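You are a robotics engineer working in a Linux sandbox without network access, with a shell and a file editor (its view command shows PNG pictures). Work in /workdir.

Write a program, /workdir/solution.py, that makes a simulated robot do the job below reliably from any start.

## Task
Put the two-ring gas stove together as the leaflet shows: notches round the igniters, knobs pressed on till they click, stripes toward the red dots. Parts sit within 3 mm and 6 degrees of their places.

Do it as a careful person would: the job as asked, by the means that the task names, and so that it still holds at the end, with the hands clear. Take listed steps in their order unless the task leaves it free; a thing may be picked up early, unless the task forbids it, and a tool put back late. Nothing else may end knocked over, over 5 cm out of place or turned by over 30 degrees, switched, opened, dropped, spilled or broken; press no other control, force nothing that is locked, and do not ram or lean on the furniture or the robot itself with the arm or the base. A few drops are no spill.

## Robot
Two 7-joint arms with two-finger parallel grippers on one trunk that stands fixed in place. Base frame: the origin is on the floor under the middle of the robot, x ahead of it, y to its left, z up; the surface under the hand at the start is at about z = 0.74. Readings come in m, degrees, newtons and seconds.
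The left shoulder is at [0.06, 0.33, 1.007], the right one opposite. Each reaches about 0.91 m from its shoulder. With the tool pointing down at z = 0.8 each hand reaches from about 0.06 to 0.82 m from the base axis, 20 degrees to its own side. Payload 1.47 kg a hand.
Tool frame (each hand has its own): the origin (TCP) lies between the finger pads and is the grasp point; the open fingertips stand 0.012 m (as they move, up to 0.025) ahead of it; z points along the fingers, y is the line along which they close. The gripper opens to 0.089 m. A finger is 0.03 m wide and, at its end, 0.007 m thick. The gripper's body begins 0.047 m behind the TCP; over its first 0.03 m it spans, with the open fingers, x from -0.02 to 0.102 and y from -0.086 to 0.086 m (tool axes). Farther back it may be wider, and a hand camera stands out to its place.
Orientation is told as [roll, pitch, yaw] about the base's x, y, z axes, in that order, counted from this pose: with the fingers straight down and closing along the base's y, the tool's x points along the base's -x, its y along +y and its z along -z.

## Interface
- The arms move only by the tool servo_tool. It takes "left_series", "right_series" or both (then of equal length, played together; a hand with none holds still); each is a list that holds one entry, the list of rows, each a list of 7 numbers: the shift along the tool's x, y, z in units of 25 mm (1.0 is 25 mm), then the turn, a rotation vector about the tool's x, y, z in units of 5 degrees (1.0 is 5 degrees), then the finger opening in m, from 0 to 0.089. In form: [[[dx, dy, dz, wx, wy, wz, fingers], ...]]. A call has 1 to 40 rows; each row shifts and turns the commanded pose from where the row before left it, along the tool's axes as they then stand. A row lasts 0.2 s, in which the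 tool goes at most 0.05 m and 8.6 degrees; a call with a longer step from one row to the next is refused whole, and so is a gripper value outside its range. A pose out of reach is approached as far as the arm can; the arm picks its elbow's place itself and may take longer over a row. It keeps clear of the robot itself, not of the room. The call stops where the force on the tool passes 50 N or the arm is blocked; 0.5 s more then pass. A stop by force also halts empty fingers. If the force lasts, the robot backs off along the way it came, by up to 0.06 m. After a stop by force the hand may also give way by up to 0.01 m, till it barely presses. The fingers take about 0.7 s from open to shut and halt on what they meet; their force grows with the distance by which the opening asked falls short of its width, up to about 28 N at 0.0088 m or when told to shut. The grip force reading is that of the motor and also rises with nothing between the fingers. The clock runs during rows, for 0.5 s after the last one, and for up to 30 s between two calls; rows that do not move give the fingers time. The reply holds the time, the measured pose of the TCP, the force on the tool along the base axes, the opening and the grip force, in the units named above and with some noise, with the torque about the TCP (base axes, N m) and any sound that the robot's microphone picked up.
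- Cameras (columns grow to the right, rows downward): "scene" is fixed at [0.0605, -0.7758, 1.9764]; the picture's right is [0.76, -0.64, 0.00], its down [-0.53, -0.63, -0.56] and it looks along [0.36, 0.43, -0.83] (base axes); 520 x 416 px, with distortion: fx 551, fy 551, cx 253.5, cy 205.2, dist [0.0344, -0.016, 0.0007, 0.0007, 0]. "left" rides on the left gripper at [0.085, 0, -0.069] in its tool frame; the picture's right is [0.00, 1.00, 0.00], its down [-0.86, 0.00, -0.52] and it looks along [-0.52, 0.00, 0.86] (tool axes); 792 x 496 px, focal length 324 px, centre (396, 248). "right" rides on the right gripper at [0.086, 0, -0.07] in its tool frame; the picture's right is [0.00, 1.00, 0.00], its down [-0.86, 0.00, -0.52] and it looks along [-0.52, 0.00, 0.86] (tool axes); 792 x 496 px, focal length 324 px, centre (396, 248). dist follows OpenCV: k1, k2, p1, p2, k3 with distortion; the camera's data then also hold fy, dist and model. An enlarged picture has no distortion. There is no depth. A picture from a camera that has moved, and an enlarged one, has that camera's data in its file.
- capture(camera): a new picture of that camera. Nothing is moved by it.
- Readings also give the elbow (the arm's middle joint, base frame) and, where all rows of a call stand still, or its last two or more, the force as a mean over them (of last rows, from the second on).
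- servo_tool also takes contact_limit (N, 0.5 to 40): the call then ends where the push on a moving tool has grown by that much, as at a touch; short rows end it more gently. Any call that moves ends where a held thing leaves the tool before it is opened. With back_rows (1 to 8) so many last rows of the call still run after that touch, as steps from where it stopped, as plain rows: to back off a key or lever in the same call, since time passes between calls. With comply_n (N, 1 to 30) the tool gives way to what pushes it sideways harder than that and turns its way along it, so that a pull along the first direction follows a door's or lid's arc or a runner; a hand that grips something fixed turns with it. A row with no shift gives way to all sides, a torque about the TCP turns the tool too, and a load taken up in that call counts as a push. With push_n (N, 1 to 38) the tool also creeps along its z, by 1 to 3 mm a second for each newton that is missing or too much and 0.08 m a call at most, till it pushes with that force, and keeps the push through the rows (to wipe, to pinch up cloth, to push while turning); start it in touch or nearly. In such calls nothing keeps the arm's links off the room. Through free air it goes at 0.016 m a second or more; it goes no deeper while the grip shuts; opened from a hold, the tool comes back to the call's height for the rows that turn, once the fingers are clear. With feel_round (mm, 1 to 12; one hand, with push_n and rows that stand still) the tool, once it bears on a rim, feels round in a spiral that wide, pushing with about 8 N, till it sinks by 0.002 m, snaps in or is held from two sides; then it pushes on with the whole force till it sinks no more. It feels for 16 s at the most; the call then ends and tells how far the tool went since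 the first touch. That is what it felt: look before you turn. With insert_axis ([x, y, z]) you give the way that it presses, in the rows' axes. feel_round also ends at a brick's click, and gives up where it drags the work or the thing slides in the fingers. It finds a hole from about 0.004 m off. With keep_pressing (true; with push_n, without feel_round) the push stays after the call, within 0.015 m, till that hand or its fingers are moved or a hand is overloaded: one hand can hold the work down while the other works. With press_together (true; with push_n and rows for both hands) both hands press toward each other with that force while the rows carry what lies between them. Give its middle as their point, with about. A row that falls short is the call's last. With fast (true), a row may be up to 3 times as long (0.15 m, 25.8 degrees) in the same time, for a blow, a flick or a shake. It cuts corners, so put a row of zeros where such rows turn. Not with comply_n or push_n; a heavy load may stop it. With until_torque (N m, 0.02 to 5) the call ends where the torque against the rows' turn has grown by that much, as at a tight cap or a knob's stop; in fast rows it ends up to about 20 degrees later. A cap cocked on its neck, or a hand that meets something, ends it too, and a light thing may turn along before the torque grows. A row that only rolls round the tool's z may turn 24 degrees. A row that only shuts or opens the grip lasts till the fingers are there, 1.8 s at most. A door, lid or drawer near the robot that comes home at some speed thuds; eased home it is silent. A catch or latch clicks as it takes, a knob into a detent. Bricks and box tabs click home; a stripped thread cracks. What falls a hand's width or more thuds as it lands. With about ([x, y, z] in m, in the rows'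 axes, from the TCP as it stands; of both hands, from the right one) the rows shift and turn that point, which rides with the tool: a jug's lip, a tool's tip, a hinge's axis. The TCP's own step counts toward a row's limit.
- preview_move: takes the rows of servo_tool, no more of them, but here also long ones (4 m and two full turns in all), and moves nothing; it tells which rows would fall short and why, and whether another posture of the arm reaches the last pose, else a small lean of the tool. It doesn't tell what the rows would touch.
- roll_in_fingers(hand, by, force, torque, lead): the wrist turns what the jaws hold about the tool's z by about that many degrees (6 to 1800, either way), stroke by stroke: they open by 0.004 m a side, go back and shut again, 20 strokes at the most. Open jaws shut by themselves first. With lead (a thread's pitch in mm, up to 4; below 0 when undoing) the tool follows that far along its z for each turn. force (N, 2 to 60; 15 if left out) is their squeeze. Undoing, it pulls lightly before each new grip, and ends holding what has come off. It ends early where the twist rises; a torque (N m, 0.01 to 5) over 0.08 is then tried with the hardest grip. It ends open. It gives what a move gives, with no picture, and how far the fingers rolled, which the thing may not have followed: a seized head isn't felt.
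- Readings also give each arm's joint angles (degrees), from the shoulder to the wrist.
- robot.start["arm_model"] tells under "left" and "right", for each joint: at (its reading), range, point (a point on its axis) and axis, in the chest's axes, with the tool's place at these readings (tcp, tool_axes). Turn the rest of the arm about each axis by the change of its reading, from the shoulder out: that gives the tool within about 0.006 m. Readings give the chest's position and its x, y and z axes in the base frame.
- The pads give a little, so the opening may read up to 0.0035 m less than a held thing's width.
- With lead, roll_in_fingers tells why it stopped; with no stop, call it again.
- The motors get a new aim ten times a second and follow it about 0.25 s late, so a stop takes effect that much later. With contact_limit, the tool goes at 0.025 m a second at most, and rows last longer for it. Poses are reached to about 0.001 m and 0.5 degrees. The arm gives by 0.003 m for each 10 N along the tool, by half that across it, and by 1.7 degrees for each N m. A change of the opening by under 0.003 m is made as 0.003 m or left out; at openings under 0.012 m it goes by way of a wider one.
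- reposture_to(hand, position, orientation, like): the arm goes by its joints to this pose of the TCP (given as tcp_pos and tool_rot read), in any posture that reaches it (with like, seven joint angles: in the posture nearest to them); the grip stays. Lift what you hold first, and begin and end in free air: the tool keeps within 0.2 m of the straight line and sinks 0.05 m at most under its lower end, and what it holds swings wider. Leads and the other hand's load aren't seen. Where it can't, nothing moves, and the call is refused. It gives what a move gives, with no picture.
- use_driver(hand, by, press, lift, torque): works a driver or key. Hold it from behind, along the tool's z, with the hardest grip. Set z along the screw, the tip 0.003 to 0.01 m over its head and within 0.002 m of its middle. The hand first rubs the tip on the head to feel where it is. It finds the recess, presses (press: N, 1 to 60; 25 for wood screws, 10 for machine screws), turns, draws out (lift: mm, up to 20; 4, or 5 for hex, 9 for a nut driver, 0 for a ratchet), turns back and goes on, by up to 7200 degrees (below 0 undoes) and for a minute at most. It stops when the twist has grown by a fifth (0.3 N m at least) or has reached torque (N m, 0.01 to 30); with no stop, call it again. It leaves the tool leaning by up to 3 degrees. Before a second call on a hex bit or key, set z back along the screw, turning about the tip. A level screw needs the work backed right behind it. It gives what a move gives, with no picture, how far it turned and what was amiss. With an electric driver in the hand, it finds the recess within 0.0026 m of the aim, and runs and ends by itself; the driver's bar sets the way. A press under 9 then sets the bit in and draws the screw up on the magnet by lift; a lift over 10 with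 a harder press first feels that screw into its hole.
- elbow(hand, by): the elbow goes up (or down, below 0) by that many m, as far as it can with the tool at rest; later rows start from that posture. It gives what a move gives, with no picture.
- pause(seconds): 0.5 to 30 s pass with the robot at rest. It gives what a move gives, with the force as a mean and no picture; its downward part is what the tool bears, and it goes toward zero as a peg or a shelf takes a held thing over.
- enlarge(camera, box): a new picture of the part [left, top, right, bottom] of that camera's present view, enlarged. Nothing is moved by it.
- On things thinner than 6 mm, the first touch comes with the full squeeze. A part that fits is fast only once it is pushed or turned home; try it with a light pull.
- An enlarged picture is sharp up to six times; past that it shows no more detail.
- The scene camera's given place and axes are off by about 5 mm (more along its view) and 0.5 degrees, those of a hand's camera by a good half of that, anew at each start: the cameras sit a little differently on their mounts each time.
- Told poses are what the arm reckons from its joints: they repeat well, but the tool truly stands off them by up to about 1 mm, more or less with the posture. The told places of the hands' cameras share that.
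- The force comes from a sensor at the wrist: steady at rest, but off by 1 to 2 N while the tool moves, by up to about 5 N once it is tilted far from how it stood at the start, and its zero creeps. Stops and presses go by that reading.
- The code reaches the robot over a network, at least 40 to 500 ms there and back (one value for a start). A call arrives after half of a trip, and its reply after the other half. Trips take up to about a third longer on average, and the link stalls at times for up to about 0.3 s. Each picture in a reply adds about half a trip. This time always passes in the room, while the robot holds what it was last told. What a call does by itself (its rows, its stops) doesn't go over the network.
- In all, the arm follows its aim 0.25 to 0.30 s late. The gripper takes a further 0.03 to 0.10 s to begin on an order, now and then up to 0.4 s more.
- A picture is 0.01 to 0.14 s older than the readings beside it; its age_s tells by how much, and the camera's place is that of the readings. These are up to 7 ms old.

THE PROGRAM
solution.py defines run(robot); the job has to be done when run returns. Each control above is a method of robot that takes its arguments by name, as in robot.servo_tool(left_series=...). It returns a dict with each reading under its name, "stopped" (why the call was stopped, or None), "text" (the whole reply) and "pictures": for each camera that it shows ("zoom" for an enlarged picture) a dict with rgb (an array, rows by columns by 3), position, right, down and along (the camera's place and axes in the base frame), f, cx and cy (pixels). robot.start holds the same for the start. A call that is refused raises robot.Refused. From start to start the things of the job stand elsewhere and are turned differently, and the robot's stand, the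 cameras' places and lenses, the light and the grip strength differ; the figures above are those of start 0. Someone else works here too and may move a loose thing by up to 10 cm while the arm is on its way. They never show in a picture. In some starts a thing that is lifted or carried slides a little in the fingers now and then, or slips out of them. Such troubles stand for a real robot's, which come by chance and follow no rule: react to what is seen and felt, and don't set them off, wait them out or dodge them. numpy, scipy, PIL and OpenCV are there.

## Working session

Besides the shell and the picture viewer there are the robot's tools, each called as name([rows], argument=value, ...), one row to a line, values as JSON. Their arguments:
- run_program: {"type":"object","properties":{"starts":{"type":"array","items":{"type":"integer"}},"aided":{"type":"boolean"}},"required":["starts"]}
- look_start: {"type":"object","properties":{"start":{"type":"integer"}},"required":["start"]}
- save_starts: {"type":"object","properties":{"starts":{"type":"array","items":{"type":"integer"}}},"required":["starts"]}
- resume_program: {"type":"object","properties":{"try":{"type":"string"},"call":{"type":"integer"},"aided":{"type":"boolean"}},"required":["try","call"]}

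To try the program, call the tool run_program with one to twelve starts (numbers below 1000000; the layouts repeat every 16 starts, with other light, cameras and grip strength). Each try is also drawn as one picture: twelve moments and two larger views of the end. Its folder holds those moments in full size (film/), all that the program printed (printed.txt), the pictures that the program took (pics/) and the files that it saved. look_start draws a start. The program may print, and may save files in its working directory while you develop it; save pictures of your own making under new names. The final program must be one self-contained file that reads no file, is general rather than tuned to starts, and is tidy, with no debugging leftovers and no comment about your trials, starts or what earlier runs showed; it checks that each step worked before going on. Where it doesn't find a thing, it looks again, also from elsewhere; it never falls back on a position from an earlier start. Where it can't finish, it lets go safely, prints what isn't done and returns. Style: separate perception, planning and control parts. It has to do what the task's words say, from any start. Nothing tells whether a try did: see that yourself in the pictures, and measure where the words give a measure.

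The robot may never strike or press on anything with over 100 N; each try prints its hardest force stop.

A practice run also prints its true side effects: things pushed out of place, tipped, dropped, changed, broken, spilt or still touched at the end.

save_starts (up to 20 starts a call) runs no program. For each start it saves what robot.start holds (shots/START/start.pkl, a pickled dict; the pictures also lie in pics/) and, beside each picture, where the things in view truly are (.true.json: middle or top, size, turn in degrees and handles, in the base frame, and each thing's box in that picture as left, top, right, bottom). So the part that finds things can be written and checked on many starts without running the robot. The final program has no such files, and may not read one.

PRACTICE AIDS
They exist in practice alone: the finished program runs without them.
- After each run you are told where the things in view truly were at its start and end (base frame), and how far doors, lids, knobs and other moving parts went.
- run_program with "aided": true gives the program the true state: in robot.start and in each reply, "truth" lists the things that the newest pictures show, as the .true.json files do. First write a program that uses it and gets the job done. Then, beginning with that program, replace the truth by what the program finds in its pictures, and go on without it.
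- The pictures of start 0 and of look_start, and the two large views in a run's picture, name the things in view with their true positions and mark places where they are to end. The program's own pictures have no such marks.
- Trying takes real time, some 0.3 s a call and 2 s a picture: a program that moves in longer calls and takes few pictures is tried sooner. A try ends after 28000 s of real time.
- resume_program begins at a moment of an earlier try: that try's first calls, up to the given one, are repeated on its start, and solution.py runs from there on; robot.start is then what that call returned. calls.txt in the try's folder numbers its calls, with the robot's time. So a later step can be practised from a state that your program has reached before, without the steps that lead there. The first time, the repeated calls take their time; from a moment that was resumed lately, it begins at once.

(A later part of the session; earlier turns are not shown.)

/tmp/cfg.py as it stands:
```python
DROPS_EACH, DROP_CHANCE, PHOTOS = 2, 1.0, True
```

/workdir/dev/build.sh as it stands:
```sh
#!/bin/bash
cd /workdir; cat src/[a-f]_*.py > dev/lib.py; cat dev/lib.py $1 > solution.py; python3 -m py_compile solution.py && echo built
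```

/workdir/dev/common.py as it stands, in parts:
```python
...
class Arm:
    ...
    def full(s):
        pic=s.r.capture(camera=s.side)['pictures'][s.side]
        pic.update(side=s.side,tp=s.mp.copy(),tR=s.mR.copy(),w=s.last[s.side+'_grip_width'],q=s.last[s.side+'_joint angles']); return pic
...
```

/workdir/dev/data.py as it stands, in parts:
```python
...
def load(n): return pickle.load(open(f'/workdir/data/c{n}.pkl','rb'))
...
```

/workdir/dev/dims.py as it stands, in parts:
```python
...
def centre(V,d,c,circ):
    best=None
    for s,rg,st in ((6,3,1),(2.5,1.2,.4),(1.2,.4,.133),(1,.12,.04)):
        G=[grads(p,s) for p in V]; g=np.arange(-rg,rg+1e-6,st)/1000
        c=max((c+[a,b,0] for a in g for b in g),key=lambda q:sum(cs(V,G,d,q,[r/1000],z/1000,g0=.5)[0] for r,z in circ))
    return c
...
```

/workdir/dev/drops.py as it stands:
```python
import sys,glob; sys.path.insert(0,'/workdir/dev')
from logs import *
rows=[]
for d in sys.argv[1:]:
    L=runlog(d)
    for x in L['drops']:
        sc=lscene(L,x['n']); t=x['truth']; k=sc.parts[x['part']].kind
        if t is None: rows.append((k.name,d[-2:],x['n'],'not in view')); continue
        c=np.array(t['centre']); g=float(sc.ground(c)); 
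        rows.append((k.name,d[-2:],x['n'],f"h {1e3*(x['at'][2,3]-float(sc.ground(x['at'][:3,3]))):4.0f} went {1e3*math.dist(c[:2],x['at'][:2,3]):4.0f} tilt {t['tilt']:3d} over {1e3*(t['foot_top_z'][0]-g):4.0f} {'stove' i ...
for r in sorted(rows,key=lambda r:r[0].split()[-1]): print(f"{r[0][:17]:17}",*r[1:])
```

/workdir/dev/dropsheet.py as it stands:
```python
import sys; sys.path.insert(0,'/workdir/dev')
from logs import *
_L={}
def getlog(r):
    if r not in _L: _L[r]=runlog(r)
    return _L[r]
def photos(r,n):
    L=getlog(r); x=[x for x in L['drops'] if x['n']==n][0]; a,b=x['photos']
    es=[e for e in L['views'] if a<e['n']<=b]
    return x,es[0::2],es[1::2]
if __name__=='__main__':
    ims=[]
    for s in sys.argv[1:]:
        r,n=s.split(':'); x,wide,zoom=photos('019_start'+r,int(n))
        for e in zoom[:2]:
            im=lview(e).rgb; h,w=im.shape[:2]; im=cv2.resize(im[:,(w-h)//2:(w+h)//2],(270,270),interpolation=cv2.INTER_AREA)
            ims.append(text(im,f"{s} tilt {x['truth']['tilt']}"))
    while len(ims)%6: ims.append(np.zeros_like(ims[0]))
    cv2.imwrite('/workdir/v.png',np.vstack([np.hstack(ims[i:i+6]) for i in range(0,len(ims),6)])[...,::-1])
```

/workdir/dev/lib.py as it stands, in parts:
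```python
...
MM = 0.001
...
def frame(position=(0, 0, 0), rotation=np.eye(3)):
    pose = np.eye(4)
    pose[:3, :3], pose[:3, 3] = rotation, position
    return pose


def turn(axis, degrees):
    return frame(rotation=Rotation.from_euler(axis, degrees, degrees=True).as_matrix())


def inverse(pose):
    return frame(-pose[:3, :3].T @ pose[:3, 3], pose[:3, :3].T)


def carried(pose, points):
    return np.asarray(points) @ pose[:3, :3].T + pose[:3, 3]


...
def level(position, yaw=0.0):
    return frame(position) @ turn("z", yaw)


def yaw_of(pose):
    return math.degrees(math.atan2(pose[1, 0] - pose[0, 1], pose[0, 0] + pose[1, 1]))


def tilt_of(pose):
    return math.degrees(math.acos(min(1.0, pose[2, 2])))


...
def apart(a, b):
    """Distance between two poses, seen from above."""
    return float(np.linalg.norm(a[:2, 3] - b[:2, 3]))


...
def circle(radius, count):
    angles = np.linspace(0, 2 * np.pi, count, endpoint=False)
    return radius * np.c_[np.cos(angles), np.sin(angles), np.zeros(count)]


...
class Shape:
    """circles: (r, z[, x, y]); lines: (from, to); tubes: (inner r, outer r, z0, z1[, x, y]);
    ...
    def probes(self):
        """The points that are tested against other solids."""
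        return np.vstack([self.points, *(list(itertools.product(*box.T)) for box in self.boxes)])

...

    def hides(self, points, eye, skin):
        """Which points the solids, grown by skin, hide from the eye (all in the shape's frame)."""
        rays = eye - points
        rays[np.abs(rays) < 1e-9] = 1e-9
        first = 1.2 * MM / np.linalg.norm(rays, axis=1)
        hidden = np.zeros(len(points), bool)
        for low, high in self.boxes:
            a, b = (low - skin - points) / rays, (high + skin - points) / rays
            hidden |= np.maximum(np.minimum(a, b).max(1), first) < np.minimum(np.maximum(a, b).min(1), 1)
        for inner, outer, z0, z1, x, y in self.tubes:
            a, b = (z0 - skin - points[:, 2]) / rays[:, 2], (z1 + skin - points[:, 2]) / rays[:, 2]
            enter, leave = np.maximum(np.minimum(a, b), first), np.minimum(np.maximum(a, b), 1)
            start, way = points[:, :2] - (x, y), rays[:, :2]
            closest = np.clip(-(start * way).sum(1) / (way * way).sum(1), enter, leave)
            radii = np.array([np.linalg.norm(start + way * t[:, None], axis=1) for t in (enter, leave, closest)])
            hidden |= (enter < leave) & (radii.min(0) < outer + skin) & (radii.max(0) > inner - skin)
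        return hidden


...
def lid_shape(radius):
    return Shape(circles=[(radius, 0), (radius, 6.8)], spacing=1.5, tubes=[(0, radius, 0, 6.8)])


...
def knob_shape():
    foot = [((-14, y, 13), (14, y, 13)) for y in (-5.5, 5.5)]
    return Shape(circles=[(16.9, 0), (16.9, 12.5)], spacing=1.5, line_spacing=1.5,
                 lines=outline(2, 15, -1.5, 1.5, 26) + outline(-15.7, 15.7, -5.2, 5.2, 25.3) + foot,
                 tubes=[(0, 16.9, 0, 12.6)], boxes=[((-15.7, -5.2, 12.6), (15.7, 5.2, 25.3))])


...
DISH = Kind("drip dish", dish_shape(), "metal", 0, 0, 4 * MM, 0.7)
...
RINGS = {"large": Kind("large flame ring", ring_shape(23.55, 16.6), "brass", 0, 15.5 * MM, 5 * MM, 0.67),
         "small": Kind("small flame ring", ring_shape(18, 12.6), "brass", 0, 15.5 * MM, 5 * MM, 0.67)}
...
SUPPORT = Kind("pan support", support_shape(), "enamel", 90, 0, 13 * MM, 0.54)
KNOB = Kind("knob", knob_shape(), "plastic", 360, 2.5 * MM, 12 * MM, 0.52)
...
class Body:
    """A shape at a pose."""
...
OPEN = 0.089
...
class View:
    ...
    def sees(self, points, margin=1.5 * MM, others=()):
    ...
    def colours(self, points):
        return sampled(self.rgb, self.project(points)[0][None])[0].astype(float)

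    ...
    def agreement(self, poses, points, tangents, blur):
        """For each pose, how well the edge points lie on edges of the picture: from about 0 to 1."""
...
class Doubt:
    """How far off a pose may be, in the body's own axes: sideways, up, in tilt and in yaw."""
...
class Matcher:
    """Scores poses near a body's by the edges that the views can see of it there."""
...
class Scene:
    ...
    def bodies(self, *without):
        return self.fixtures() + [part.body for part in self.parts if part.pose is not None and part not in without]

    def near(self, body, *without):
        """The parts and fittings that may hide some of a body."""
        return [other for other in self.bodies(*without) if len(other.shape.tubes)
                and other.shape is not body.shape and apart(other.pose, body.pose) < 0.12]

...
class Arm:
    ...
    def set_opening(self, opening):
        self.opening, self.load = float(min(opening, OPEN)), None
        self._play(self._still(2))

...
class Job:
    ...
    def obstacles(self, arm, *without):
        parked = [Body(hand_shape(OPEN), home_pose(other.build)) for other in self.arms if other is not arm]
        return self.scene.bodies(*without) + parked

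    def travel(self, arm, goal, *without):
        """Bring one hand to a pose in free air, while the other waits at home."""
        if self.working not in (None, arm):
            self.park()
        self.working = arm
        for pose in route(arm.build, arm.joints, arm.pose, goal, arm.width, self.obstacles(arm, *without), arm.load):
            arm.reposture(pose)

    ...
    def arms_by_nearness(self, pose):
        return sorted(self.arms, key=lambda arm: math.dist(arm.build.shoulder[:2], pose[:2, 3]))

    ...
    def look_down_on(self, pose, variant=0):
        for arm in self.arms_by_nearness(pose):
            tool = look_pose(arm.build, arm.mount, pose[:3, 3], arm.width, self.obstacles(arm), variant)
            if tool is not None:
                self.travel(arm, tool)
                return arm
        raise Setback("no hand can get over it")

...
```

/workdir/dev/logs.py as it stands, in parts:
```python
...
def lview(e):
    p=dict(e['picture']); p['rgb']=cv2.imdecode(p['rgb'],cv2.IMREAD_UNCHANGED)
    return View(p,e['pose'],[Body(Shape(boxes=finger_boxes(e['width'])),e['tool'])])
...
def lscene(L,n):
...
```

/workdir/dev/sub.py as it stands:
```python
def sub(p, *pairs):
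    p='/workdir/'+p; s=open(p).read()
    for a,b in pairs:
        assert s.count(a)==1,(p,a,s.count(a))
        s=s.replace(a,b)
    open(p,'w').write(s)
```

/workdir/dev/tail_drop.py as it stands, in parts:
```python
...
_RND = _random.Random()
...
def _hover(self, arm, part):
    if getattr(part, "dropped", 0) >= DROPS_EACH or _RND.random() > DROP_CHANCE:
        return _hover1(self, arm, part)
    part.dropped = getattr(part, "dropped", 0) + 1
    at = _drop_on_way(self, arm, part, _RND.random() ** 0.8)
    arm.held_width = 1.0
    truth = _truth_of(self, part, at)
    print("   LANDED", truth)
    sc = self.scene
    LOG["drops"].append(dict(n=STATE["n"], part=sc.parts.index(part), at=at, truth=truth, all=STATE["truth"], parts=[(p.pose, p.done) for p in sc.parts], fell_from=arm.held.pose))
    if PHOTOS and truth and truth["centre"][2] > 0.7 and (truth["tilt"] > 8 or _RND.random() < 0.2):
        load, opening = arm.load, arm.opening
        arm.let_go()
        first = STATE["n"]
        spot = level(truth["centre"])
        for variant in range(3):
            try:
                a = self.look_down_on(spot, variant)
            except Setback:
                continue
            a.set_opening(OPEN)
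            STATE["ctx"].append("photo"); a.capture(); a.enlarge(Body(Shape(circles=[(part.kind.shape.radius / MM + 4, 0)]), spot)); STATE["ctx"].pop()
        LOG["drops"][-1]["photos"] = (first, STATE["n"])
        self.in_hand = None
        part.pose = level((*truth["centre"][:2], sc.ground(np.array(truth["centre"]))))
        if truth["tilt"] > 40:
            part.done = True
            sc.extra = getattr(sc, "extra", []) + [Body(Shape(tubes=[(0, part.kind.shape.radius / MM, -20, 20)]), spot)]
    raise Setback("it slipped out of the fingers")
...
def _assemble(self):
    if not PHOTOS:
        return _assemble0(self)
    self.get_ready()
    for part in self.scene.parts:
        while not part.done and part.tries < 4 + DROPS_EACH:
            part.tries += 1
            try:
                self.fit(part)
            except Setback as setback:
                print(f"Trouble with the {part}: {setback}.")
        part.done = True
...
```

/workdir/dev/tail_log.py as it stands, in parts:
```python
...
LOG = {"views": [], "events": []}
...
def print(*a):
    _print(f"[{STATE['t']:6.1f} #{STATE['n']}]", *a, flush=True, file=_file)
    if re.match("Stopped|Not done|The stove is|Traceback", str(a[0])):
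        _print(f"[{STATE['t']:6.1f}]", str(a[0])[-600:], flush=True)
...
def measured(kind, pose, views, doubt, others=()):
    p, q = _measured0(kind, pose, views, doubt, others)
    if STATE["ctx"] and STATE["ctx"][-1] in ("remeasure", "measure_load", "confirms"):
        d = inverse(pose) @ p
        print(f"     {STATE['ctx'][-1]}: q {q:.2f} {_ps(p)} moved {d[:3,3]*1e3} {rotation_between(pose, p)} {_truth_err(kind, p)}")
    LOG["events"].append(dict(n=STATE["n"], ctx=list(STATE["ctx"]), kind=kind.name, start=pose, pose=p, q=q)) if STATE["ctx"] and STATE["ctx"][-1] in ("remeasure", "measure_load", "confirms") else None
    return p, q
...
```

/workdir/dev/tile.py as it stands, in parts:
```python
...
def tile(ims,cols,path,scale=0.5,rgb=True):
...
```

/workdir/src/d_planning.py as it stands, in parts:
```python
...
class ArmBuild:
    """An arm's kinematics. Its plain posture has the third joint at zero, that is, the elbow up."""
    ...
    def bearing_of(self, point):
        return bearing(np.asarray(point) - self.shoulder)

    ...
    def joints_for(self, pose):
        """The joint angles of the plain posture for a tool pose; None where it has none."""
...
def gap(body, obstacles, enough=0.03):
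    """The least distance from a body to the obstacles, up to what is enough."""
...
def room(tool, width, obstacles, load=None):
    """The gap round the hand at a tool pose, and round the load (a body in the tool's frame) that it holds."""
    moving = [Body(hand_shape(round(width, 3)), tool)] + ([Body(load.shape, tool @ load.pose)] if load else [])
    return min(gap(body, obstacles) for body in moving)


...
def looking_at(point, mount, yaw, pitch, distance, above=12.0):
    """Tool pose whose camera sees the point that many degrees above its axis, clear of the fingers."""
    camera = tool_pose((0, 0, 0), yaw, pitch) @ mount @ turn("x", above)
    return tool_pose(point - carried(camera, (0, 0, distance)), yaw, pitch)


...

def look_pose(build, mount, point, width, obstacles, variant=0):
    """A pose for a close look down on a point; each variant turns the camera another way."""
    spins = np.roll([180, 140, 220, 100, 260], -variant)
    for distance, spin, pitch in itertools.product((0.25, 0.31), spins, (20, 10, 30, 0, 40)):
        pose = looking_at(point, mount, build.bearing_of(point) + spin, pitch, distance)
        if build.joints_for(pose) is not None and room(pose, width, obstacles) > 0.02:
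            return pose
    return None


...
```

View /workdir/v.png

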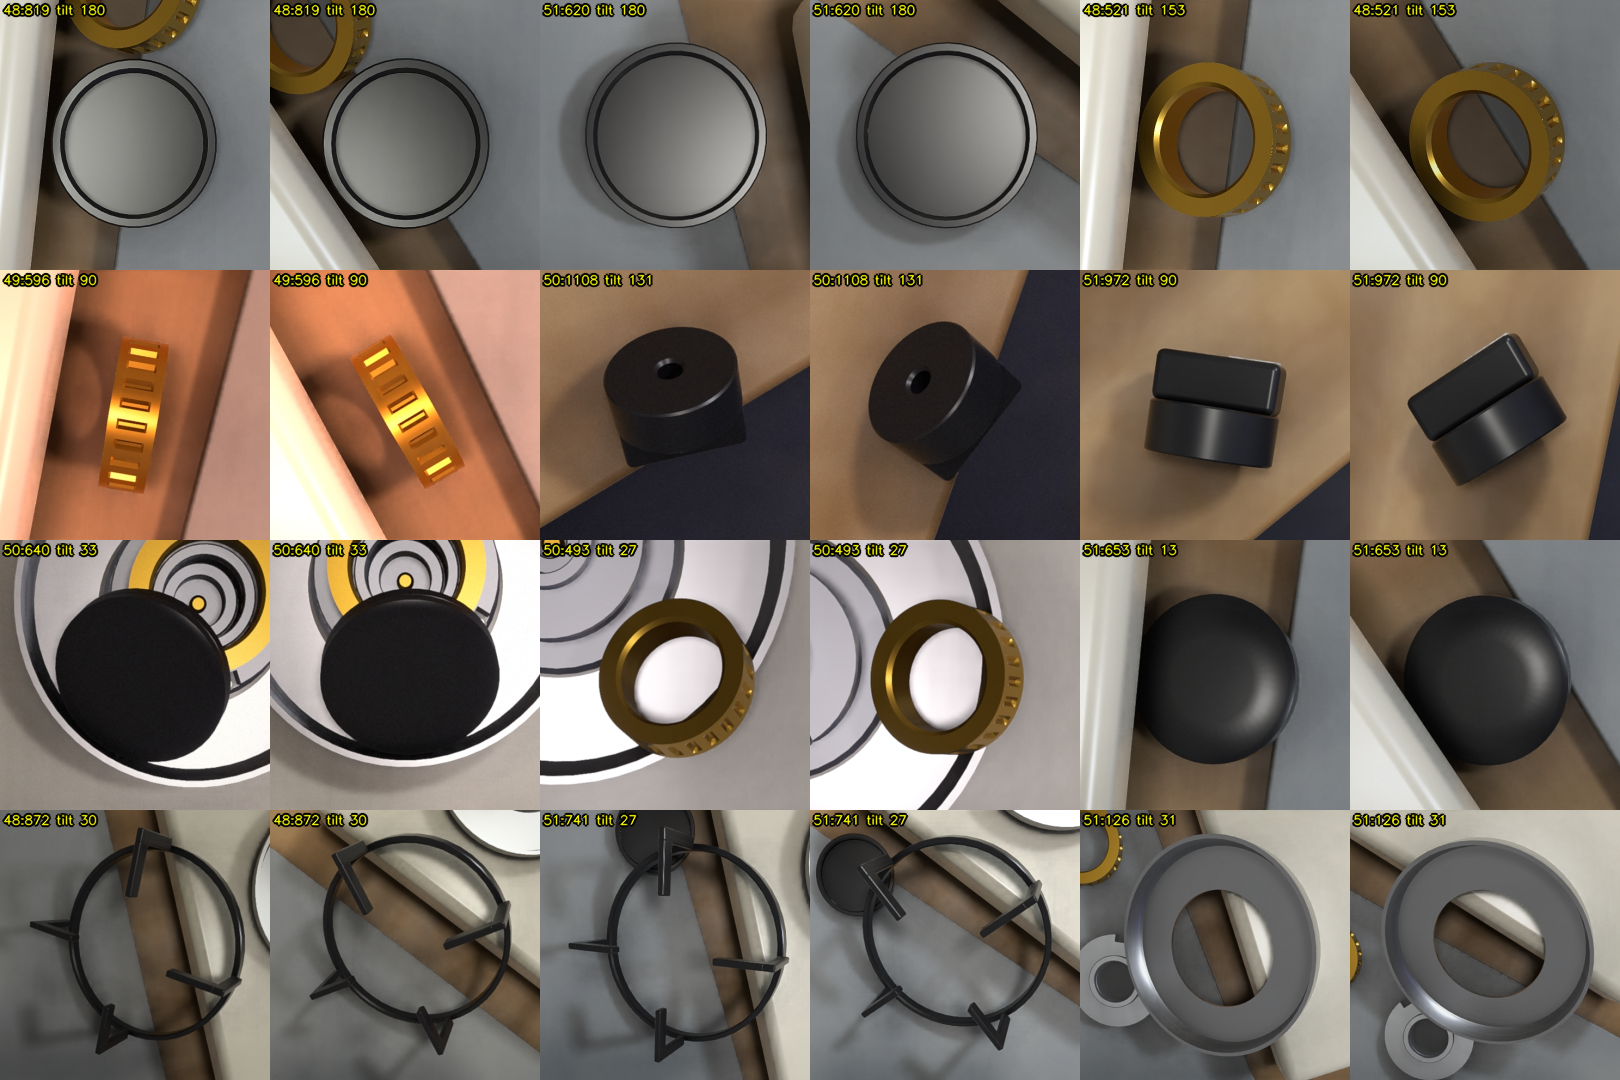

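```bash
cd /workdir && python3 - <<'E'
import sys; sys.path.insert(0,'dev')
from dropsheet import *
ims=[]
for r,n,i in (('49',596,0),('49',596,2),('48',521,1),('50',493,1)):
    x,w,z=photos('019_start'+r,n); im=lview(z[i]).rgb; h,w=im.shape[:2]; print(im.shape,x['truth'])
    m=int(h*0.16); ims.append(cv2.resize(im[m:h-m,(w-h)//2+m:(w+h)//2-m],(450,450),interpolation=cv2.INTER_CUBIC))
cv2.imwrite('v.png',np.hstack(ims)[...,::-1])
E
```

```text
(496, 792, 3) {'name': 'small flame ring', 'centre': [0.656, -0.209, 0.758], 'size': [0.036, 0.036, 0.011], 'yaw': -178.0, 'tilt': 90, 'foot_top_z': [0.734, 0.782]}
(496, 792, 3) {'name': 'small flame ring', 'centre': [0.656, -0.209, 0.758], 'size': [0.036, 0.036, 0.011], 'yaw': -178.0, 'tilt': 90, 'foot_top_z': [0.734, 0.782]}
(496, 792, 3) {'name': 'small flame ring', 'centre': [0.631, -0.258, 0.753], 'size': [0.036, 0.036, 0.011], 'yaw': 112.0, 'tilt': 153, 'foot_top_z': [0.738, 0.768]}
(496, 792, 3) {'name': 'small flame ring', 'centre': [0.673, -0.132, 0.811], 'size': [0.036, 0.036, 0.011], 'yaw': -56.0, 'tilt': 27, 'foot_top_z': [0.795, 0.827]}
```

View /workdir/v.png

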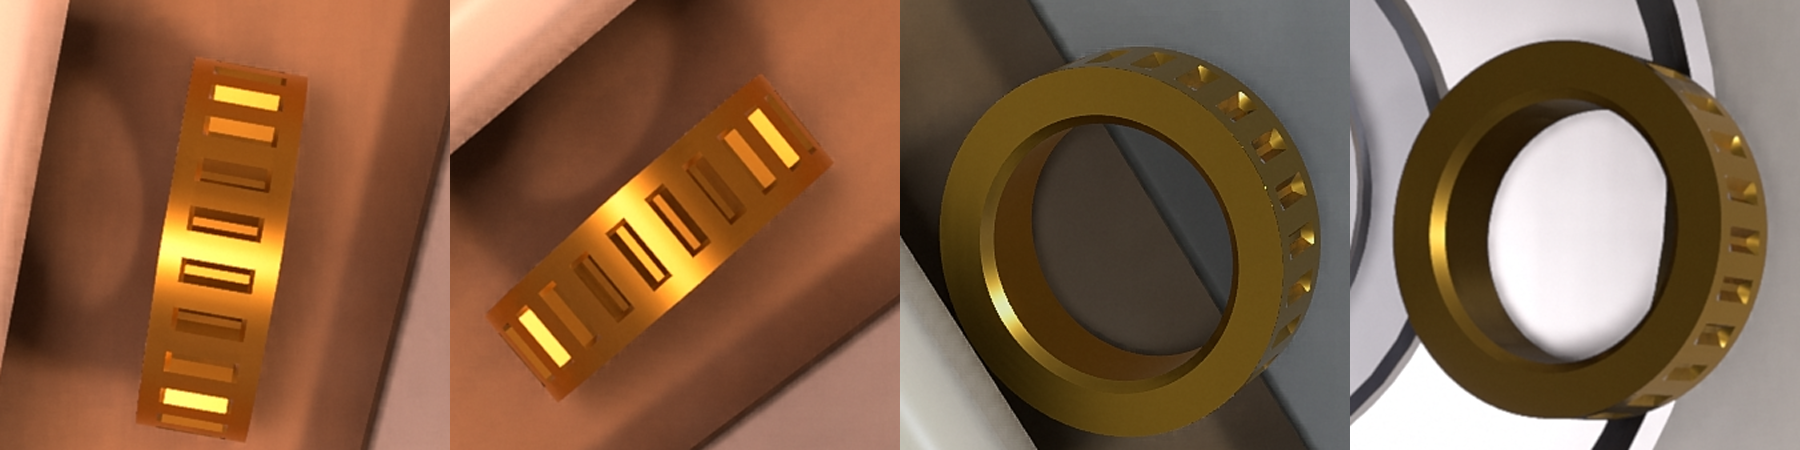

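```bash
cd /workdir
nproc; python3 - <<'E'
import sys; sys.path.insert(0,'dev')
from sub import sub
sub('src/b_shapes.py',
('''    def hides(self, points, eye, skin):''','''    def top(self, points):
        """The height of the solids over each point; minus infinity beside them."""
        heights = np.full(points.shape[:-1], -np.inf)
        for low, high in self.boxes:
            over = ((points > low) & (points < high))[..., :2].all(-1)
            heights[over] = np.maximum(heights[over], high[2])
        for inner, outer, _, z1, x, y in self.tubes:
            r = np.hypot(points[..., 0] - x, points[..., 1] - y)
            over = (r >= inner) & (r < outer)
            heights[over] = np.maximum(heights[over], z1)
        return heights

    def hides(self, points, eye, skin):'''),
('''    return Shape(circles=[(radius, 0), (radius, 6.8)], spacing=1.5, tubes=[(0, radius, 0, 6.8)])''',
'''    return Shape(circles=[(radius, 0), (radius, 6.8), (radius - 2.3, 0), (radius - 3.55, 0.4)], spacing=1.5,
                 tubes=[(0, radius, 0, 6.8)])'''),
('''circles=[(16.9, 0), (16.9, 12.5)], spacing=1.5''','''circles=[(16.9, 0), (16.9, 12.5), (3.6, 0)], spacing=1.5'''))
E
dev/build.sh >/dev/null; cat > dev/x_search.py <<'E'
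import sys; sys.path.insert(0,'/workdir/dev')
from dropsheet import *
import lib
def heights(points,bodies):
    return np.max([b.pose[2,3]+b.shape.top(carried(inverse(level(b.pose[:3,3],yaw_of(b.pose))),points)) for b in bodies]+[np.full(points.shape[:-1],0.0)],0)
def postures(kind):
    out=[]
    for tilt in (0,16,32,50,70,90,110,131,148,164,180):
        if kind in RINGS.values() and tilt>90: break
        if kind in (DISH,SUPPORT) and tilt>50: break
        n=max(1,round(18*math.sin(math.radians(tilt))))
        for az in np.arange(n)*360/n:
            for yaw in (range(0,180,45) if kind is KNOB else [0]):
                out.append(turn('z',az)@turn('y',tilt)@turn('z',yaw))
    return out
def search(kind,views,centre,reach,bodies,count=12,blurf=0.075):
    shape=kind.shape; R=shape.tubes[0,1]; cell=max(3*MM,0.1*R); blur=max(1.8*MM,0.06*R)
    st=np.arange(-reach,reach,cell); grid=np.dstack(np.meshgrid(st+centre[0],st+centre[1],0.,indexing='ij'))
    relief=heights(grid,bodies).astype(np.float32)
    ground=grid.copy(); ground[...,2]=relief
    seen=[v.sees(ground.reshape(-1,3),4*MM) for v in views]
    idx=np.dstack(np.meshgrid(np.arange(len(st)),np.arange(len(st)))).reshape(-1,2).astype(np.float32)
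    best=np.zeros(len(idx),np.float32); bp=np.tile(np.eye(4),(len(idx),1,1))
    for P in postures(kind):
        P=P@frame(-shape.middle)
        pr=carried(P,shape.probes[::max(1,len(shape.probes)//48)])
        z=np.full(relief.shape,-1,np.float32)
        for p in pr:
            z=np.maximum(z,cv2.warpAffine(relief,np.float32([[1,0,-p[1]/cell],[0,1,-p[0]/cell]]),relief.shape[::-1],flags=cv2.INTER_NEAREST)-p[2])
        poses=np.tile(P,(len(idx),1,1)); poses[:,:3,3]+=np.c_[grid.reshape(-1,3)[:,:2],z.ravel()]
        vis=np.flatnonzero(~shape.hides(shape.points,carried(inverse(P),[0,0,0.3]),-0.25*MM)&((kind is KNOB)|~shape.is_mark))
        vis=vis[np.linspace(0,len(vis)-1,40).astype(int)]
        sc=np.zeros(len(idx)); 
        for v,m in zip(views,seen):
            if m.any(): sc[m]+=v.agreement(poses[m],shape.points[vis],shape.tangents[vis],blur)
        sc/=np.maximum(np.sum(seen,0),1)
        b=sc>best; best[b]=sc[b]; bp[b]=poses[b]
    S=best.reshape(relief.shape); pk=np.flatnonzero((S==cv2.dilate(S,np.ones((5,5))))&(S>0.2))
    pk=pk[np.argsort(-best[pk])]
    return bp[pk],best[pk]
def cases():
    for r in ('48','49','50','51'):
        L=getlog('019_start'+r)
        for x in L['drops']:
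            if 'photos' in x and x['photos'][1]>x['photos'][0]: yield r,x['n']
def setup(r,n):
    L=getlog('019_start'+r); x,w,z=photos('019_start'+r,n); sc=lscene(L,n)
    for p,(pose,done) in zip(sc.parts,x['parts']): p.pose,p.done=pose,done
    return sc,sc.parts[x['part']],x,[lview(e) for e in w],[lview(e) for e in z]
def one(c):
    cv2.setNumThreads(1)
    sc,part,x,w,z=setup(*c); t=time.time()
    poses,s=search(part.kind,w[:2],x['at'][:3,3],0.13,sc.bodies(part))
    d=np.array([np.linalg.norm(carried(p,part.kind.shape.middle)-x['truth']['centre']) for p in poses])
    k=np.flatnonzero(d<0.009)
    return f"{c} {part.kind.name:18} tilt {x['truth']['tilt']:3} rank {k[0] if len(k) else -1:3} "+(f"s {s[k[0]]:.2f} tilt {tilt_of(poses[k[0]]):4.0f} d {d[k[0]]*1e3:.1f}" if len(k) else f"nearest {d.min()*1e3:.0f}")+f" top {s[:3]} {time.time()-t:.1f}s"
if __name__=='__main__':
    from multiprocessing import Pool
    cs=list(cases())
    with Pool(4) as p:
        for l in sorted(p.map(one,cs),key=lambda l:l.split(')')[1].split('tilt')[0].split()[-1]): print(l)
E
OMP_NUM_THREADS=1 python3 dev/x_search.py
```

```text
2
('48', 79) drip dish          tilt   9 rank   0 s 0.97 tilt   16 d 5.6 top [0.97 0.4  0.4 ] 1.7s
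('48', 111) drip dish          tilt   3 rank  -1 nearest 12 top [0.95 0.46 0.44] 1.5s
('48', 188) drip dish          tilt   9 rank   0 s 0.90 tilt   16 d 5.6 top [0.9  0.46 0.46] 1.5s
('49', 126) drip dish          tilt  11 rank   0 s 0.85 tilt   16 d 4.5 top [0.85 0.37 0.36] 1.3s
('49', 211) drip dish          tilt  12 rank   0 s 0.95 tilt   16 d 4.0 top [0.95 0.51 0.5 ] 1.3s
('50', 79) drip dish          tilt  10 rank   0 s 0.95 tilt   16 d 4.4 top [0.95 0.49 0.42] 1.2s
('50', 111) drip dish          tilt  12 rank   0 s 0.94 tilt   16 d 7.9 top [0.94 0.44 0.42] 1.2s
('50', 187) drip dish          tilt   9 rank   0 s 0.91 tilt    0 d 6.9 top [0.91 0.46 0.45] 1.2s
('51', 126) drip dish          tilt  31 rank   0 s 0.80 tilt   32 d 3.0 top [0.8  0.42 0.38] 1.1s
('51', 211) drip dish          tilt   0 rank  -1 nearest 10 top [0.9  0.43 0.42] 1.2s
('51', 243) drip dish          tilt   2 rank  -1 nearest 13 top [0.89 0.41 0.34] 1.2s
('48', 264) large burner head  tilt  15 rank   0 s 0.83 tilt    0 d 3.7 top [0.83 0.81 0.81] 11.2s
('48', 323) small burner head  tilt  25 rank   2 s 0.73 tilt   32 d 1.5 top [0.74 0.74 0.73] 11.5s
('48', 355) small burner head  tilt  18 rank   4 s 0.69 tilt   16 d 4.8 top [0.74 0.71 0.71] 10.5s
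('49', 338) large burner head  tilt  15 rank   0 s 0.83 tilt  164 d 3.2 top [0.83 0.71 0.71] 10.4s
('49', 395) small burner head  tilt  23 rank   0 s 0.73 tilt   16 d 3.4 top [0.73 0.64 0.62] 11.7s
('49', 427) small burner head  tilt  16 rank   6 s 0.69 tilt   16 d 2.1 top [0.82 0.82 0.81] 10.0s
('50', 244) large burner head  tilt  20 rank   1 s 0.68 tilt   16 d 1.5 top [0.88 0.68 0.61] 10.2s
('50', 276) large burner head  tilt  19 rank   1 s 0.66 tilt   32 d 5.1 top [0.76 0.66 0.61] 9.9s
('50', 335) small burner head  tilt  18 rank  10 s 0.61 tilt  180 d 2.4 top [0.85 0.84 0.8 ] 10.2s
('50', 367) small burner head  tilt  10 rank   6 s 0.67 tilt    0 d 2.1 top [0.76 0.76 0.73] 10.2s
('51', 299) large burner head  tilt  17 rank   1 s 0.68 tilt  180 d 8.3 top [0.78 0.68 0.64] 10.4s
('51', 331) large burner head  tilt  20 rank   4 s 0.63 tilt   16 d 2.0 top [0.8  0.65 0.64] 10.8s
('51', 409) small burner head  tilt  17 rank   0 s 0.74 tilt   16 d 2.1 top [0.74 0.64 0.63] 9.8s
('50', 1108) knob               tilt 131 rank  13 s 0.44 tilt  180 d 3.3 top [0.55 0.5  0.5 ] 30.5s
('50', 1158) knob               tilt 131 rank   3 s 0.60 tilt  131 d 1.9 top [0.75 0.71 0.68] 29.9s
('51', 972) knob               tilt  90 rank  12 s 0.58 tilt   90 d 1.1 top [0.78 0.73 0.72] 21.4s
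('51', 1005) knob               tilt   0 rank   6 s 0.65 tilt    0 d 1.0 top [0.8  0.75 0.74] 16.9s
('48', 606) large burner lid   tilt   0 rank   0 s 0.79 tilt   16 d 3.1 top [0.79 0.67 0.67] 9.6s
('48', 819) small burner lid   tilt 180 rank   0 s 0.92 tilt  180 d 2.9 top [0.92 0.8  0.76] 10.8s
('49', 642) large burner lid   tilt  18 rank   9 s 0.63 tilt   16 d 2.6 top [0.68 0.67 0.67] 12.0s
('49', 678) large burner lid   tilt  15 rank  12 s 0.77 tilt   16 d 2.7 top [0.89 0.88 0.88] 9.0s
('50', 640) large burner lid   tilt  33 rank   9 s 0.71 tilt   32 d 7.9 top [0.8  0.8  0.79] 9.9s
('50', 776) small burner lid   tilt  20 rank   1 s 0.72 tilt   16 d 1.3 top [0.77 0.72 0.7 ] 10.3s
('51', 620) large burner lid   tilt 180 rank   0 s 0.93 tilt  164 d 6.4 top [0.93 0.7  0.69] 9.4s
('51', 653) small burner lid   tilt  13 rank  -1 nearest 14 top [0.79 0.7  0.69] 9.1s
('48', 411) large flame ring   tilt  16 rank   0 s 0.80 tilt   16 d 1.3 top [0.8  0.62 0.62] 6.6s
('48', 443) large flame ring   tilt  27 rank  14 s 0.68 tilt   32 d 3.0 top [0.76 0.75 0.75] 6.1s
('48', 521) small flame ring   tilt 153 rank   0 s 0.76 tilt    0 d 1.9 top [0.76 0.75 0.69] 6.4s
('49', 596) small flame ring   tilt  90 rank  -1 nearest 13 top [0.67 0.66 0.65] 5.5s
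('50', 493) small flame ring   tilt  27 rank  11 s 0.62 tilt   16 d 1.8 top [0.72 0.7  0.69] 5.6s
('50', 599) small flame ring   tilt  27 rank   0 s 0.76 tilt   16 d 2.1 top [0.76 0.74 0.72] 5.7s
('51', 485) large flame ring   tilt   6 rank   3 s 0.73 tilt    0 d 3.0 top [0.75 0.75 0.74] 6.1s
('51', 544) small flame ring   tilt   0 rank   0 s 0.78 tilt    0 d 1.6 top [0.78 0.64 0.62] 5.8s
('48', 872) pan support        tilt  30 rank   1 s 0.78 tilt   32 d 4.6 top [0.8  0.78 0.49] 1.2s
('48', 986) pan support        tilt  31 rank   0 s 0.78 tilt   32 d 3.1 top [0.78 0.69 0.42] 1.6s
('48', 1111) pan support        tilt  16 rank   1 s 0.79 tilt   16 d 3.9 top [0.85 0.79 0.48] 1.3s
('49', 886) pan support        tilt  30 rank   0 s 0.78 tilt   32 d 4.7 top [0.78 0.58 0.46] 1.0s
('50', 1022) pan support        tilt  29 rank   0 s 0.72 tilt   32 d 9.0 top [0.72 0.63 0.41] 1.0s
('51', 741) pan support        tilt  27 rank   1 s 0.77 tilt   32 d 7.8 top [0.87 0.77 0.42] 0.5s
('51', 831) pan support        tilt  29 rank   0 s 0.76 tilt   32 d 6.4 top [0.76 0.72 0.46] 1.0s
('51', 896) pan support        tilt   9 rank   0 s 0.88 tilt    0 d 8.9 top [0.88 0.87 0.73] 1.0s
```

```bash
cd /workdir && cat > dev/x_search2.py <<'E'
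from x_search import *
def colour(kind,pose,views):
    inner,outer,z0,z1=kind.shape.tubes[0,:4]; mid=(inner+3*outer)/4
    pts=carried(pose,np.vstack([circle(mid,16)+(0,0,z0),circle(mid,16)+(0,0,z1),circle(outer,16)+(0,0,(z0+z1)/2)]))
    out=[]
    for v in views:
        b=Body(kind.shape,pose); p=pts[v.sees(pts,others=(b,))]
        if len(p)>5:
            r,g,bl=v.colours(p).T; out.append(np.c_[(r+g+bl)/3/v.white,(r-bl)/(r+bl+10)])
    return np.vstack(out) if out else np.zeros((1,2))
def finish_share(kind,pose,views):
    light,warmth=colour(kind,pose,views).T
    ok={"metal": (abs(warmth) < 0.15) & (light > 0.2), "brass": (warmth > 0.17) | ((warmth > 0) & (light > 0.9)),
        "enamel": light < 0.5, "plastic": light<0.5}[kind.finish]
    return ok.mean()
def one(c):
    cv2.setNumThreads(1)
    sc,part,x,w,z=setup(*c); t=time.time(); kind=part.kind; views=w[:2]; bodies=sc.bodies(part)
    poses,s=search(kind,views,x['at'][:3,3],0.13,bodies)
    res=[]
    for p,s0 in list(zip(poses,s))[:22 if kind not in (DISH,SUPPORT) else 4]:
        others=sc.near(Body(kind.shape,p),part)
        f0=finish_share(kind,p,views)
        q,m=measured(kind,p,views,Doubt(3*MM,4*MM,10,20 if kind is KNOB else 180),others)
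        M=Matcher(Body(kind.shape,q),views,others); n=sum(len(a[1]) for a in M.sights)/len(views)/len(kind.shape.points)
        res.append(dict(start=p,pose=q,s0=s0,q=m,n=n,f0=f0,f=finish_share(kind,q,views),col=np.median(colour(kind,q,views),0),gap=gap(Body(kind.shape,q),[b for b in bodies]),
            d=np.linalg.norm(carried(q,kind.shape.middle)-x['truth']['centre']),tilt=tilt_of(q)))
    return c,kind.name,x['truth']['tilt'],res
if __name__=='__main__':
    from multiprocessing import Pool
    with Pool(2) as p: R=p.map(one,list(cases()))
    pickle.dump(R,open('/tmp/R.pkl','wb'))
E
cd dev && time OMP_NUM_THREADS=1 timeout 570 python3 x_search2.py
```

```text
real	2m39.244s
user	4m45.083s
sys	0m3.352s
```

```bash
cd /workdir && cat > dev/x_rank.py <<'E'
import pickle,numpy as np
np.set_printoptions(precision=2,suppress=True)
R=pickle.load(open('/tmp/R.pkl','rb'))
def f(r): return f"q{r['q']:.2f} n{r['n']:.2f} f{r['f']:.1f} g{r['gap']*1e3:3.0f} t{r['tilt']:3.0f}"
for c,k,tilt,res in sorted(R,key=lambda r:r[1].split()[-1]):
    good=[r for r in res if r['d']<0.008]; bad=[r for r in res if r['d']>=0.012]
    g=max(good,key=lambda r:r['q']) if good else None
    ok=[r for r in bad if r['f']>0.5 and -0.005<r['gap']<0.007]
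    b=max(ok,key=lambda r:r['q']) if ok else None
    print(f"{c[0]}:{c[1]:<4} {k.split()[-1]:7} {tilt:3} | "+(f(g)+f" d{g['d']*1e3:.0f} {g['col']}" if g else "MISS").ljust(52)+" | "+(f(b)+f" d{b['d']*1e3:.0f}" if b else ""))
E
python3 dev/x_rank.py
```

```text
48:79   dish      9 | q1.07 n1.00 f1.0 g -0 t  9 d1 [1.3  0.02]            | 
48:111  dish      3 | q1.05 n1.00 f1.0 g  1 t  4 d2 [1.1  0.03]            | 
48:188  dish      9 | q0.98 n1.00 f1.0 g -0 t  9 d1 [1.31 0.  ]            | 
49:126  dish     11 | q0.80 n1.00 f1.0 g  1 t 12 d2 [0.96 0.02]            | q0.27 n0.86 f0.6 g -5 t 46 d106
49:211  dish     12 | q1.02 n1.00 f0.7 g  2 t 11 d2 [1.16 0.1 ]            | 
50:79   dish     10 | q0.94 n1.00 f1.0 g  2 t 12 d1 [1.01 0.01]            | 
50:111  dish     12 | q0.99 n1.00 f1.0 g  0 t 12 d1 [1.14 0.01]            | 
50:187  dish      9 | q0.95 n1.00 f1.0 g  1 t  8 d1 [1.27 0.01]            | 
51:126  dish     31 | q0.90 n0.96 f1.0 g -1 t 31 d1 [0.85 0.02]            | 
51:211  dish      0 | q1.04 n1.00 f1.0 g  0 t  1 d2 [1.15 0.01]            | 
51:243  dish      2 | q1.02 n1.00 f1.0 g -0 t  2 d2 [1.21 0.01]            | 
48:264  head     15 | q1.01 n0.76 f1.0 g -1 t 11 d1 [0.78 0.01]            | q1.14 n0.36 f1.0 g -2 t155 d25
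48:323  head     25 | q1.11 n0.82 f1.0 g -2 t 24 d3 [ 1.16 -0.03]          | q1.44 n0.78 f0.7 g -1 t 98 d56
48:355  head     18 | q0.95 n0.79 f1.0 g -1 t 17 d1 [0.68 0.01]            | q1.23 n0.80 f0.7 g  2 t105 d90
49:338  head     15 | q1.20 n0.35 f1.0 g -3 t177 d6 [ 0.79 -0.01]          | q1.19 n0.76 f1.0 g  1 t 72 d85
49:395  head     23 | q0.98 n0.80 f0.7 g -4 t 21 d4 [1.12 0.08]            | q0.76 n0.35 f1.0 g -1 t 99 d55
49:427  head     16 | q0.90 n0.80 f0.7 g -2 t 16 d3 [1.16 0.08]            | q0.95 n0.69 f0.6 g -1 t 74 d69
50:244  head     20 | q0.90 n0.79 f1.0 g -2 t 19 d2 [0.7  0.01]            | q1.37 n0.34 f1.0 g -1 t157 d64
50:276  head     19 | q0.93 n0.78 f1.0 g -2 t 18 d1 [0.74 0.01]            | q1.36 n0.34 f1.0 g -1 t156 d67
50:335  head     18 | q1.12 n0.38 f1.0 g -5 t170 d6 [0.66 0.  ]            | q1.21 n0.78 f1.0 g -1 t 76 d72
50:367  head     10 | q0.92 n0.72 f1.0 g  1 t  5 d1 [ 1.07 -0.01]          | q1.17 n0.80 f0.6 g -2 t106 d91
51:299  head     17 | q1.20 n0.36 f1.0 g -2 t172 d5 [ 0.63 -0.01]          | q1.41 n0.34 f1.0 g -4 t152 d71
51:331  head     20 | q0.89 n0.75 f1.0 g -2 t  9 d1 [ 0.65 -0.01]          | q1.44 n0.37 f1.0 g -3 t156 d65
51:409  head     17 | q1.06 n0.79 f1.0 g -2 t 16 d2 [ 1.19 -0.03]          | q1.13 n0.79 f1.0 g -1 t 84 d29
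50:1108 knob    131 | MISS                                                 | q0.91 n0.67 f0.6 g  4 t 72 d94
50:1158 knob    131 | q1.11 n0.57 f1.0 g -5 t134 d5 [0.15 0.  ]            | q1.19 n0.69 f1.0 g  7 t102 d61
51:972  knob     90 | q1.07 n0.62 f0.9 g -3 t 88 d3 [0.23 0.  ]            | q1.11 n0.68 f0.8 g -4 t118 d204
51:1005 knob      0 | q1.29 n0.66 f0.0 g  0 t  1 d1 [0.69 0.01]            | q1.07 n0.68 f0.5 g -3 t111 d142
48:606  lid       0 | q1.00 n0.36 f0.7 g -3 t  9 d2 [0.36 0.03]            | q0.87 n0.64 f0.6 g  0 t 89 d65
48:819  lid     180 | q0.98 n0.84 f0.2 g -1 t172 d3 [0.6  0.01]            | q0.82 n0.57 f0.7 g -2 t 92 d68
49:642  lid      18 | MISS                                                 | q0.88 n0.65 f1.0 g -1 t105 d121
49:678  lid      15 | q1.02 n0.34 f0.6 g -3 t  9 d8 [0.29 0.  ]            | q1.07 n0.64 f1.0 g  1 t109 d92
50:640  lid      33 | q0.85 n0.33 f0.8 g -3 t 10 d4 [0.21 0.02]            | q0.94 n0.65 f1.0 g -0 t108 d108
50:776  lid      20 | q1.03 n0.35 f0.7 g -2 t  8 d8 [ 0.43 -0.02]          | q1.05 n0.55 f0.5 g -1 t 99 d75
51:620  lid     180 | q0.96 n0.84 f0.3 g -0 t170 d2 [0.57 0.01]            | q0.47 n0.49 f0.5 g -3 t128 d186
51:653  lid      13 | MISS                                                 | q0.98 n0.55 f0.8 g -4 t 94 d128
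48:411  ring     16 | q0.98 n0.79 f1.0 g -1 t 12 d2 [0.56 0.56]            | q0.92 n0.54 f0.8 g -1 t 96 d105
48:443  ring     27 | q0.83 n0.75 f0.9 g -3 t 25 d3 [0.36 0.38]            | q0.94 n0.48 f0.5 g -1 t 69 d136
48:521  ring    153 | q0.85 n0.80 f1.0 g -3 t  8 d2 [0.42 0.5 ]            | q1.01 n0.28 f0.8 g  4 t 56 d158
49:596  ring     90 | MISS                                                 | q1.00 n0.55 f1.0 g  1 t 85 d15
50:493  ring     27 | q0.77 n0.78 f0.8 g -3 t  7 d3 [0.54 0.29]            | q0.97 n0.56 f0.5 g -1 t 73 d169
50:599  ring     27 | q0.97 n0.75 f1.0 g -3 t 24 d4 [0.72 0.38]            | q0.98 n0.56 f0.9 g  1 t 72 d111
51:485  ring      6 | q0.98 n0.75 f1.0 g -3 t  7 d2 [1.02 0.35]            | q1.17 n0.50 f0.8 g -2 t 75 d100
51:544  ring      0 | q1.07 n0.82 f1.0 g  0 t  5 d3 [1.17 0.26]            | q0.94 n0.55 f0.6 g  0 t 68 d89
48:872  support  30 | q0.92 n0.70 f0.8 g -0 t 29 d1 [0.26 0.06]            | 
48:986  support  31 | q0.88 n0.69 f0.8 g -0 t 30 d0 [0.27 0.03]            | q1.00 n0.45 f0.6 g -1 t  0 d136
48:1111 support  16 | q0.86 n0.70 f0.8 g -2 t 15 d1 [0.33 0.06]            | q0.52 n0.63 f0.7 g  7 t 68 d128
49:886  support  30 | q0.85 n0.69 f0.8 g  0 t 29 d1 [0.37 0.02]            | 
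50:1022 support  29 | q0.96 n0.71 f0.5 g -0 t 28 d1 [ 0.5 -0. ]            | 
51:741  support  27 | q0.96 n0.69 f0.8 g -1 t 26 d1 [0.24 0.  ]            | 
51:831  support  29 | q0.98 n0.69 f0.8 g -1 t 28 d0 [0.29 0.  ]            | 
51:896  support   9 | q0.98 n0.72 f0.8 g -1 t  8 d0 [0.39 0.01]            | 
```

```bash
cd /workdir && python3 - <<'E'
import sys; sys.path.insert(0,'dev')
from sub import sub
sub('src/d_planning.py',
('''def look_pose(build, mount, point, width, obstacles, variant=0):''','''def poses_round(build, mount, point, obstacles, count=3):
    """Tool poses from which the camera looks down on a point from sides as different as the arm allows."""
    poses = (looking_at(point, mount, build.bearing_of(point) + spin, pitch, 0.28)
             for spin in range(100, 261, 40) for pitch in range(-2, 47, 12))
    options = [pose for pose in poses if build.joints_for(pose) is not None and room(pose, OPEN, obstacles) > 0.025]
    spreads = {chosen: min(apart(options[a] @ mount, options[b] @ mount) for a, b in itertools.combinations(chosen, 2))
               for chosen in itertools.combinations(range(len(options)), count)}
    return [options[index] for index in max(spreads, key=spreads.get, default=())]


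def look_pose(build, mount, point, width, obstacles, variant=0):'''))
sub('dev/tail_drop.py',
('''        for variant in range(3):
            try:
                a = self.look_down_on(spot, variant)
            except Setback:
                continue
            a.set_opening(OPEN)
''','''        aim = LOG["drops"][-1]["fell_from"][:3, 3].copy(); aim[2] = sc.ground(aim)
        a = self.arms_by_nearness(frame(aim))[0]
        part.pose = level((*truth["centre"][:2], sc.ground(np.array(truth["centre"]))))
        for pose in poses_round(a.build, a.mount, aim, self.obstacles(a)):
            try:
                self.travel(a, pose)
            except Setback:
                continue
            a.set_opening(OPEN)
'''),
('''_RND.random() ** 0.8)''','''_RND.random() * (0.8 if part.kind is not KNOB else 0.6))'''),
('''>= DROPS_EACH or''','''>= (DROPS_EACH if part.kind.shape.radius < 0.05 or not PHOTOS else part.burner == "large") or'''),
('''(truth["tilt"] > 8 or _RND.random() < 0.2)''','''(truth["tilt"] > 4 or _RND.random() < 0.3)'''),
('''part.tries < 4 + DROPS_EACH''','''part.tries < 2 + DROPS_EACH'''))
E
echo 'DROPS_EACH, DROP_CHANCE, PHOTOS = 2, 1.0, True' > /tmp/cfg.py; dev/build.sh "dev/tail_log.py dev/tail_drop.py /tmp/cfg.py" && cd dev && python3 - <<'E'
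from dropsheet import *
import pickle
s=pickle.load(open('/workdir/shots/0/start.pkl','rb')); b=ArmBuild(s,'left'); L=getlog('019_start48'); m=L['views'][-1]['mount']; sc=lscene(L,100)
for p in ([0.45,0.1,0.74],[0.65,0.05,0.797],[0.78,0.1,0.797],[0.8,0.4,0.74],[0.9,0.3,0.74]):
    ps=poses_round(b,m,np.array(p),sc.bodies()); print(p,[((q@m)[:3,3]-p).round(2).tolist() for q in ps])
E
```

```text
built
[0.45, 0.1, 0.74] [[0.04, 0.12, 0.25], [0.09, -0.05, 0.26], [-0.13, -0.02, 0.25]]
[0.65, 0.05, 0.797] [[-0.05, 0.12, 0.25], [0.04, -0.02, 0.28], [-0.12, -0.03, 0.25]]
[0.78, 0.1, 0.797] [[-0.07, 0.11, 0.25], [-0.01, 0.0, 0.28], [-0.12, -0.05, 0.25]]
[0.8, 0.4, 0.74] [[0.03, 0.03, 0.28], [-0.01, -0.01, 0.28], [-0.09, -0.09, 0.25]]
[0.9, 0.3, 0.74] []
```

```bash
cd /workdir && sed -i 's/pitch, 0.28)$/pitch, 0.26)/; s/for pitch in range(-2, 47, 12))/for pitch in range(-2, 59, 12))/' src/d_planning.py && dev/build.sh "dev/tail_log.py dev/tail_drop.py /tmp/cfg.py"
```

```text
built
```

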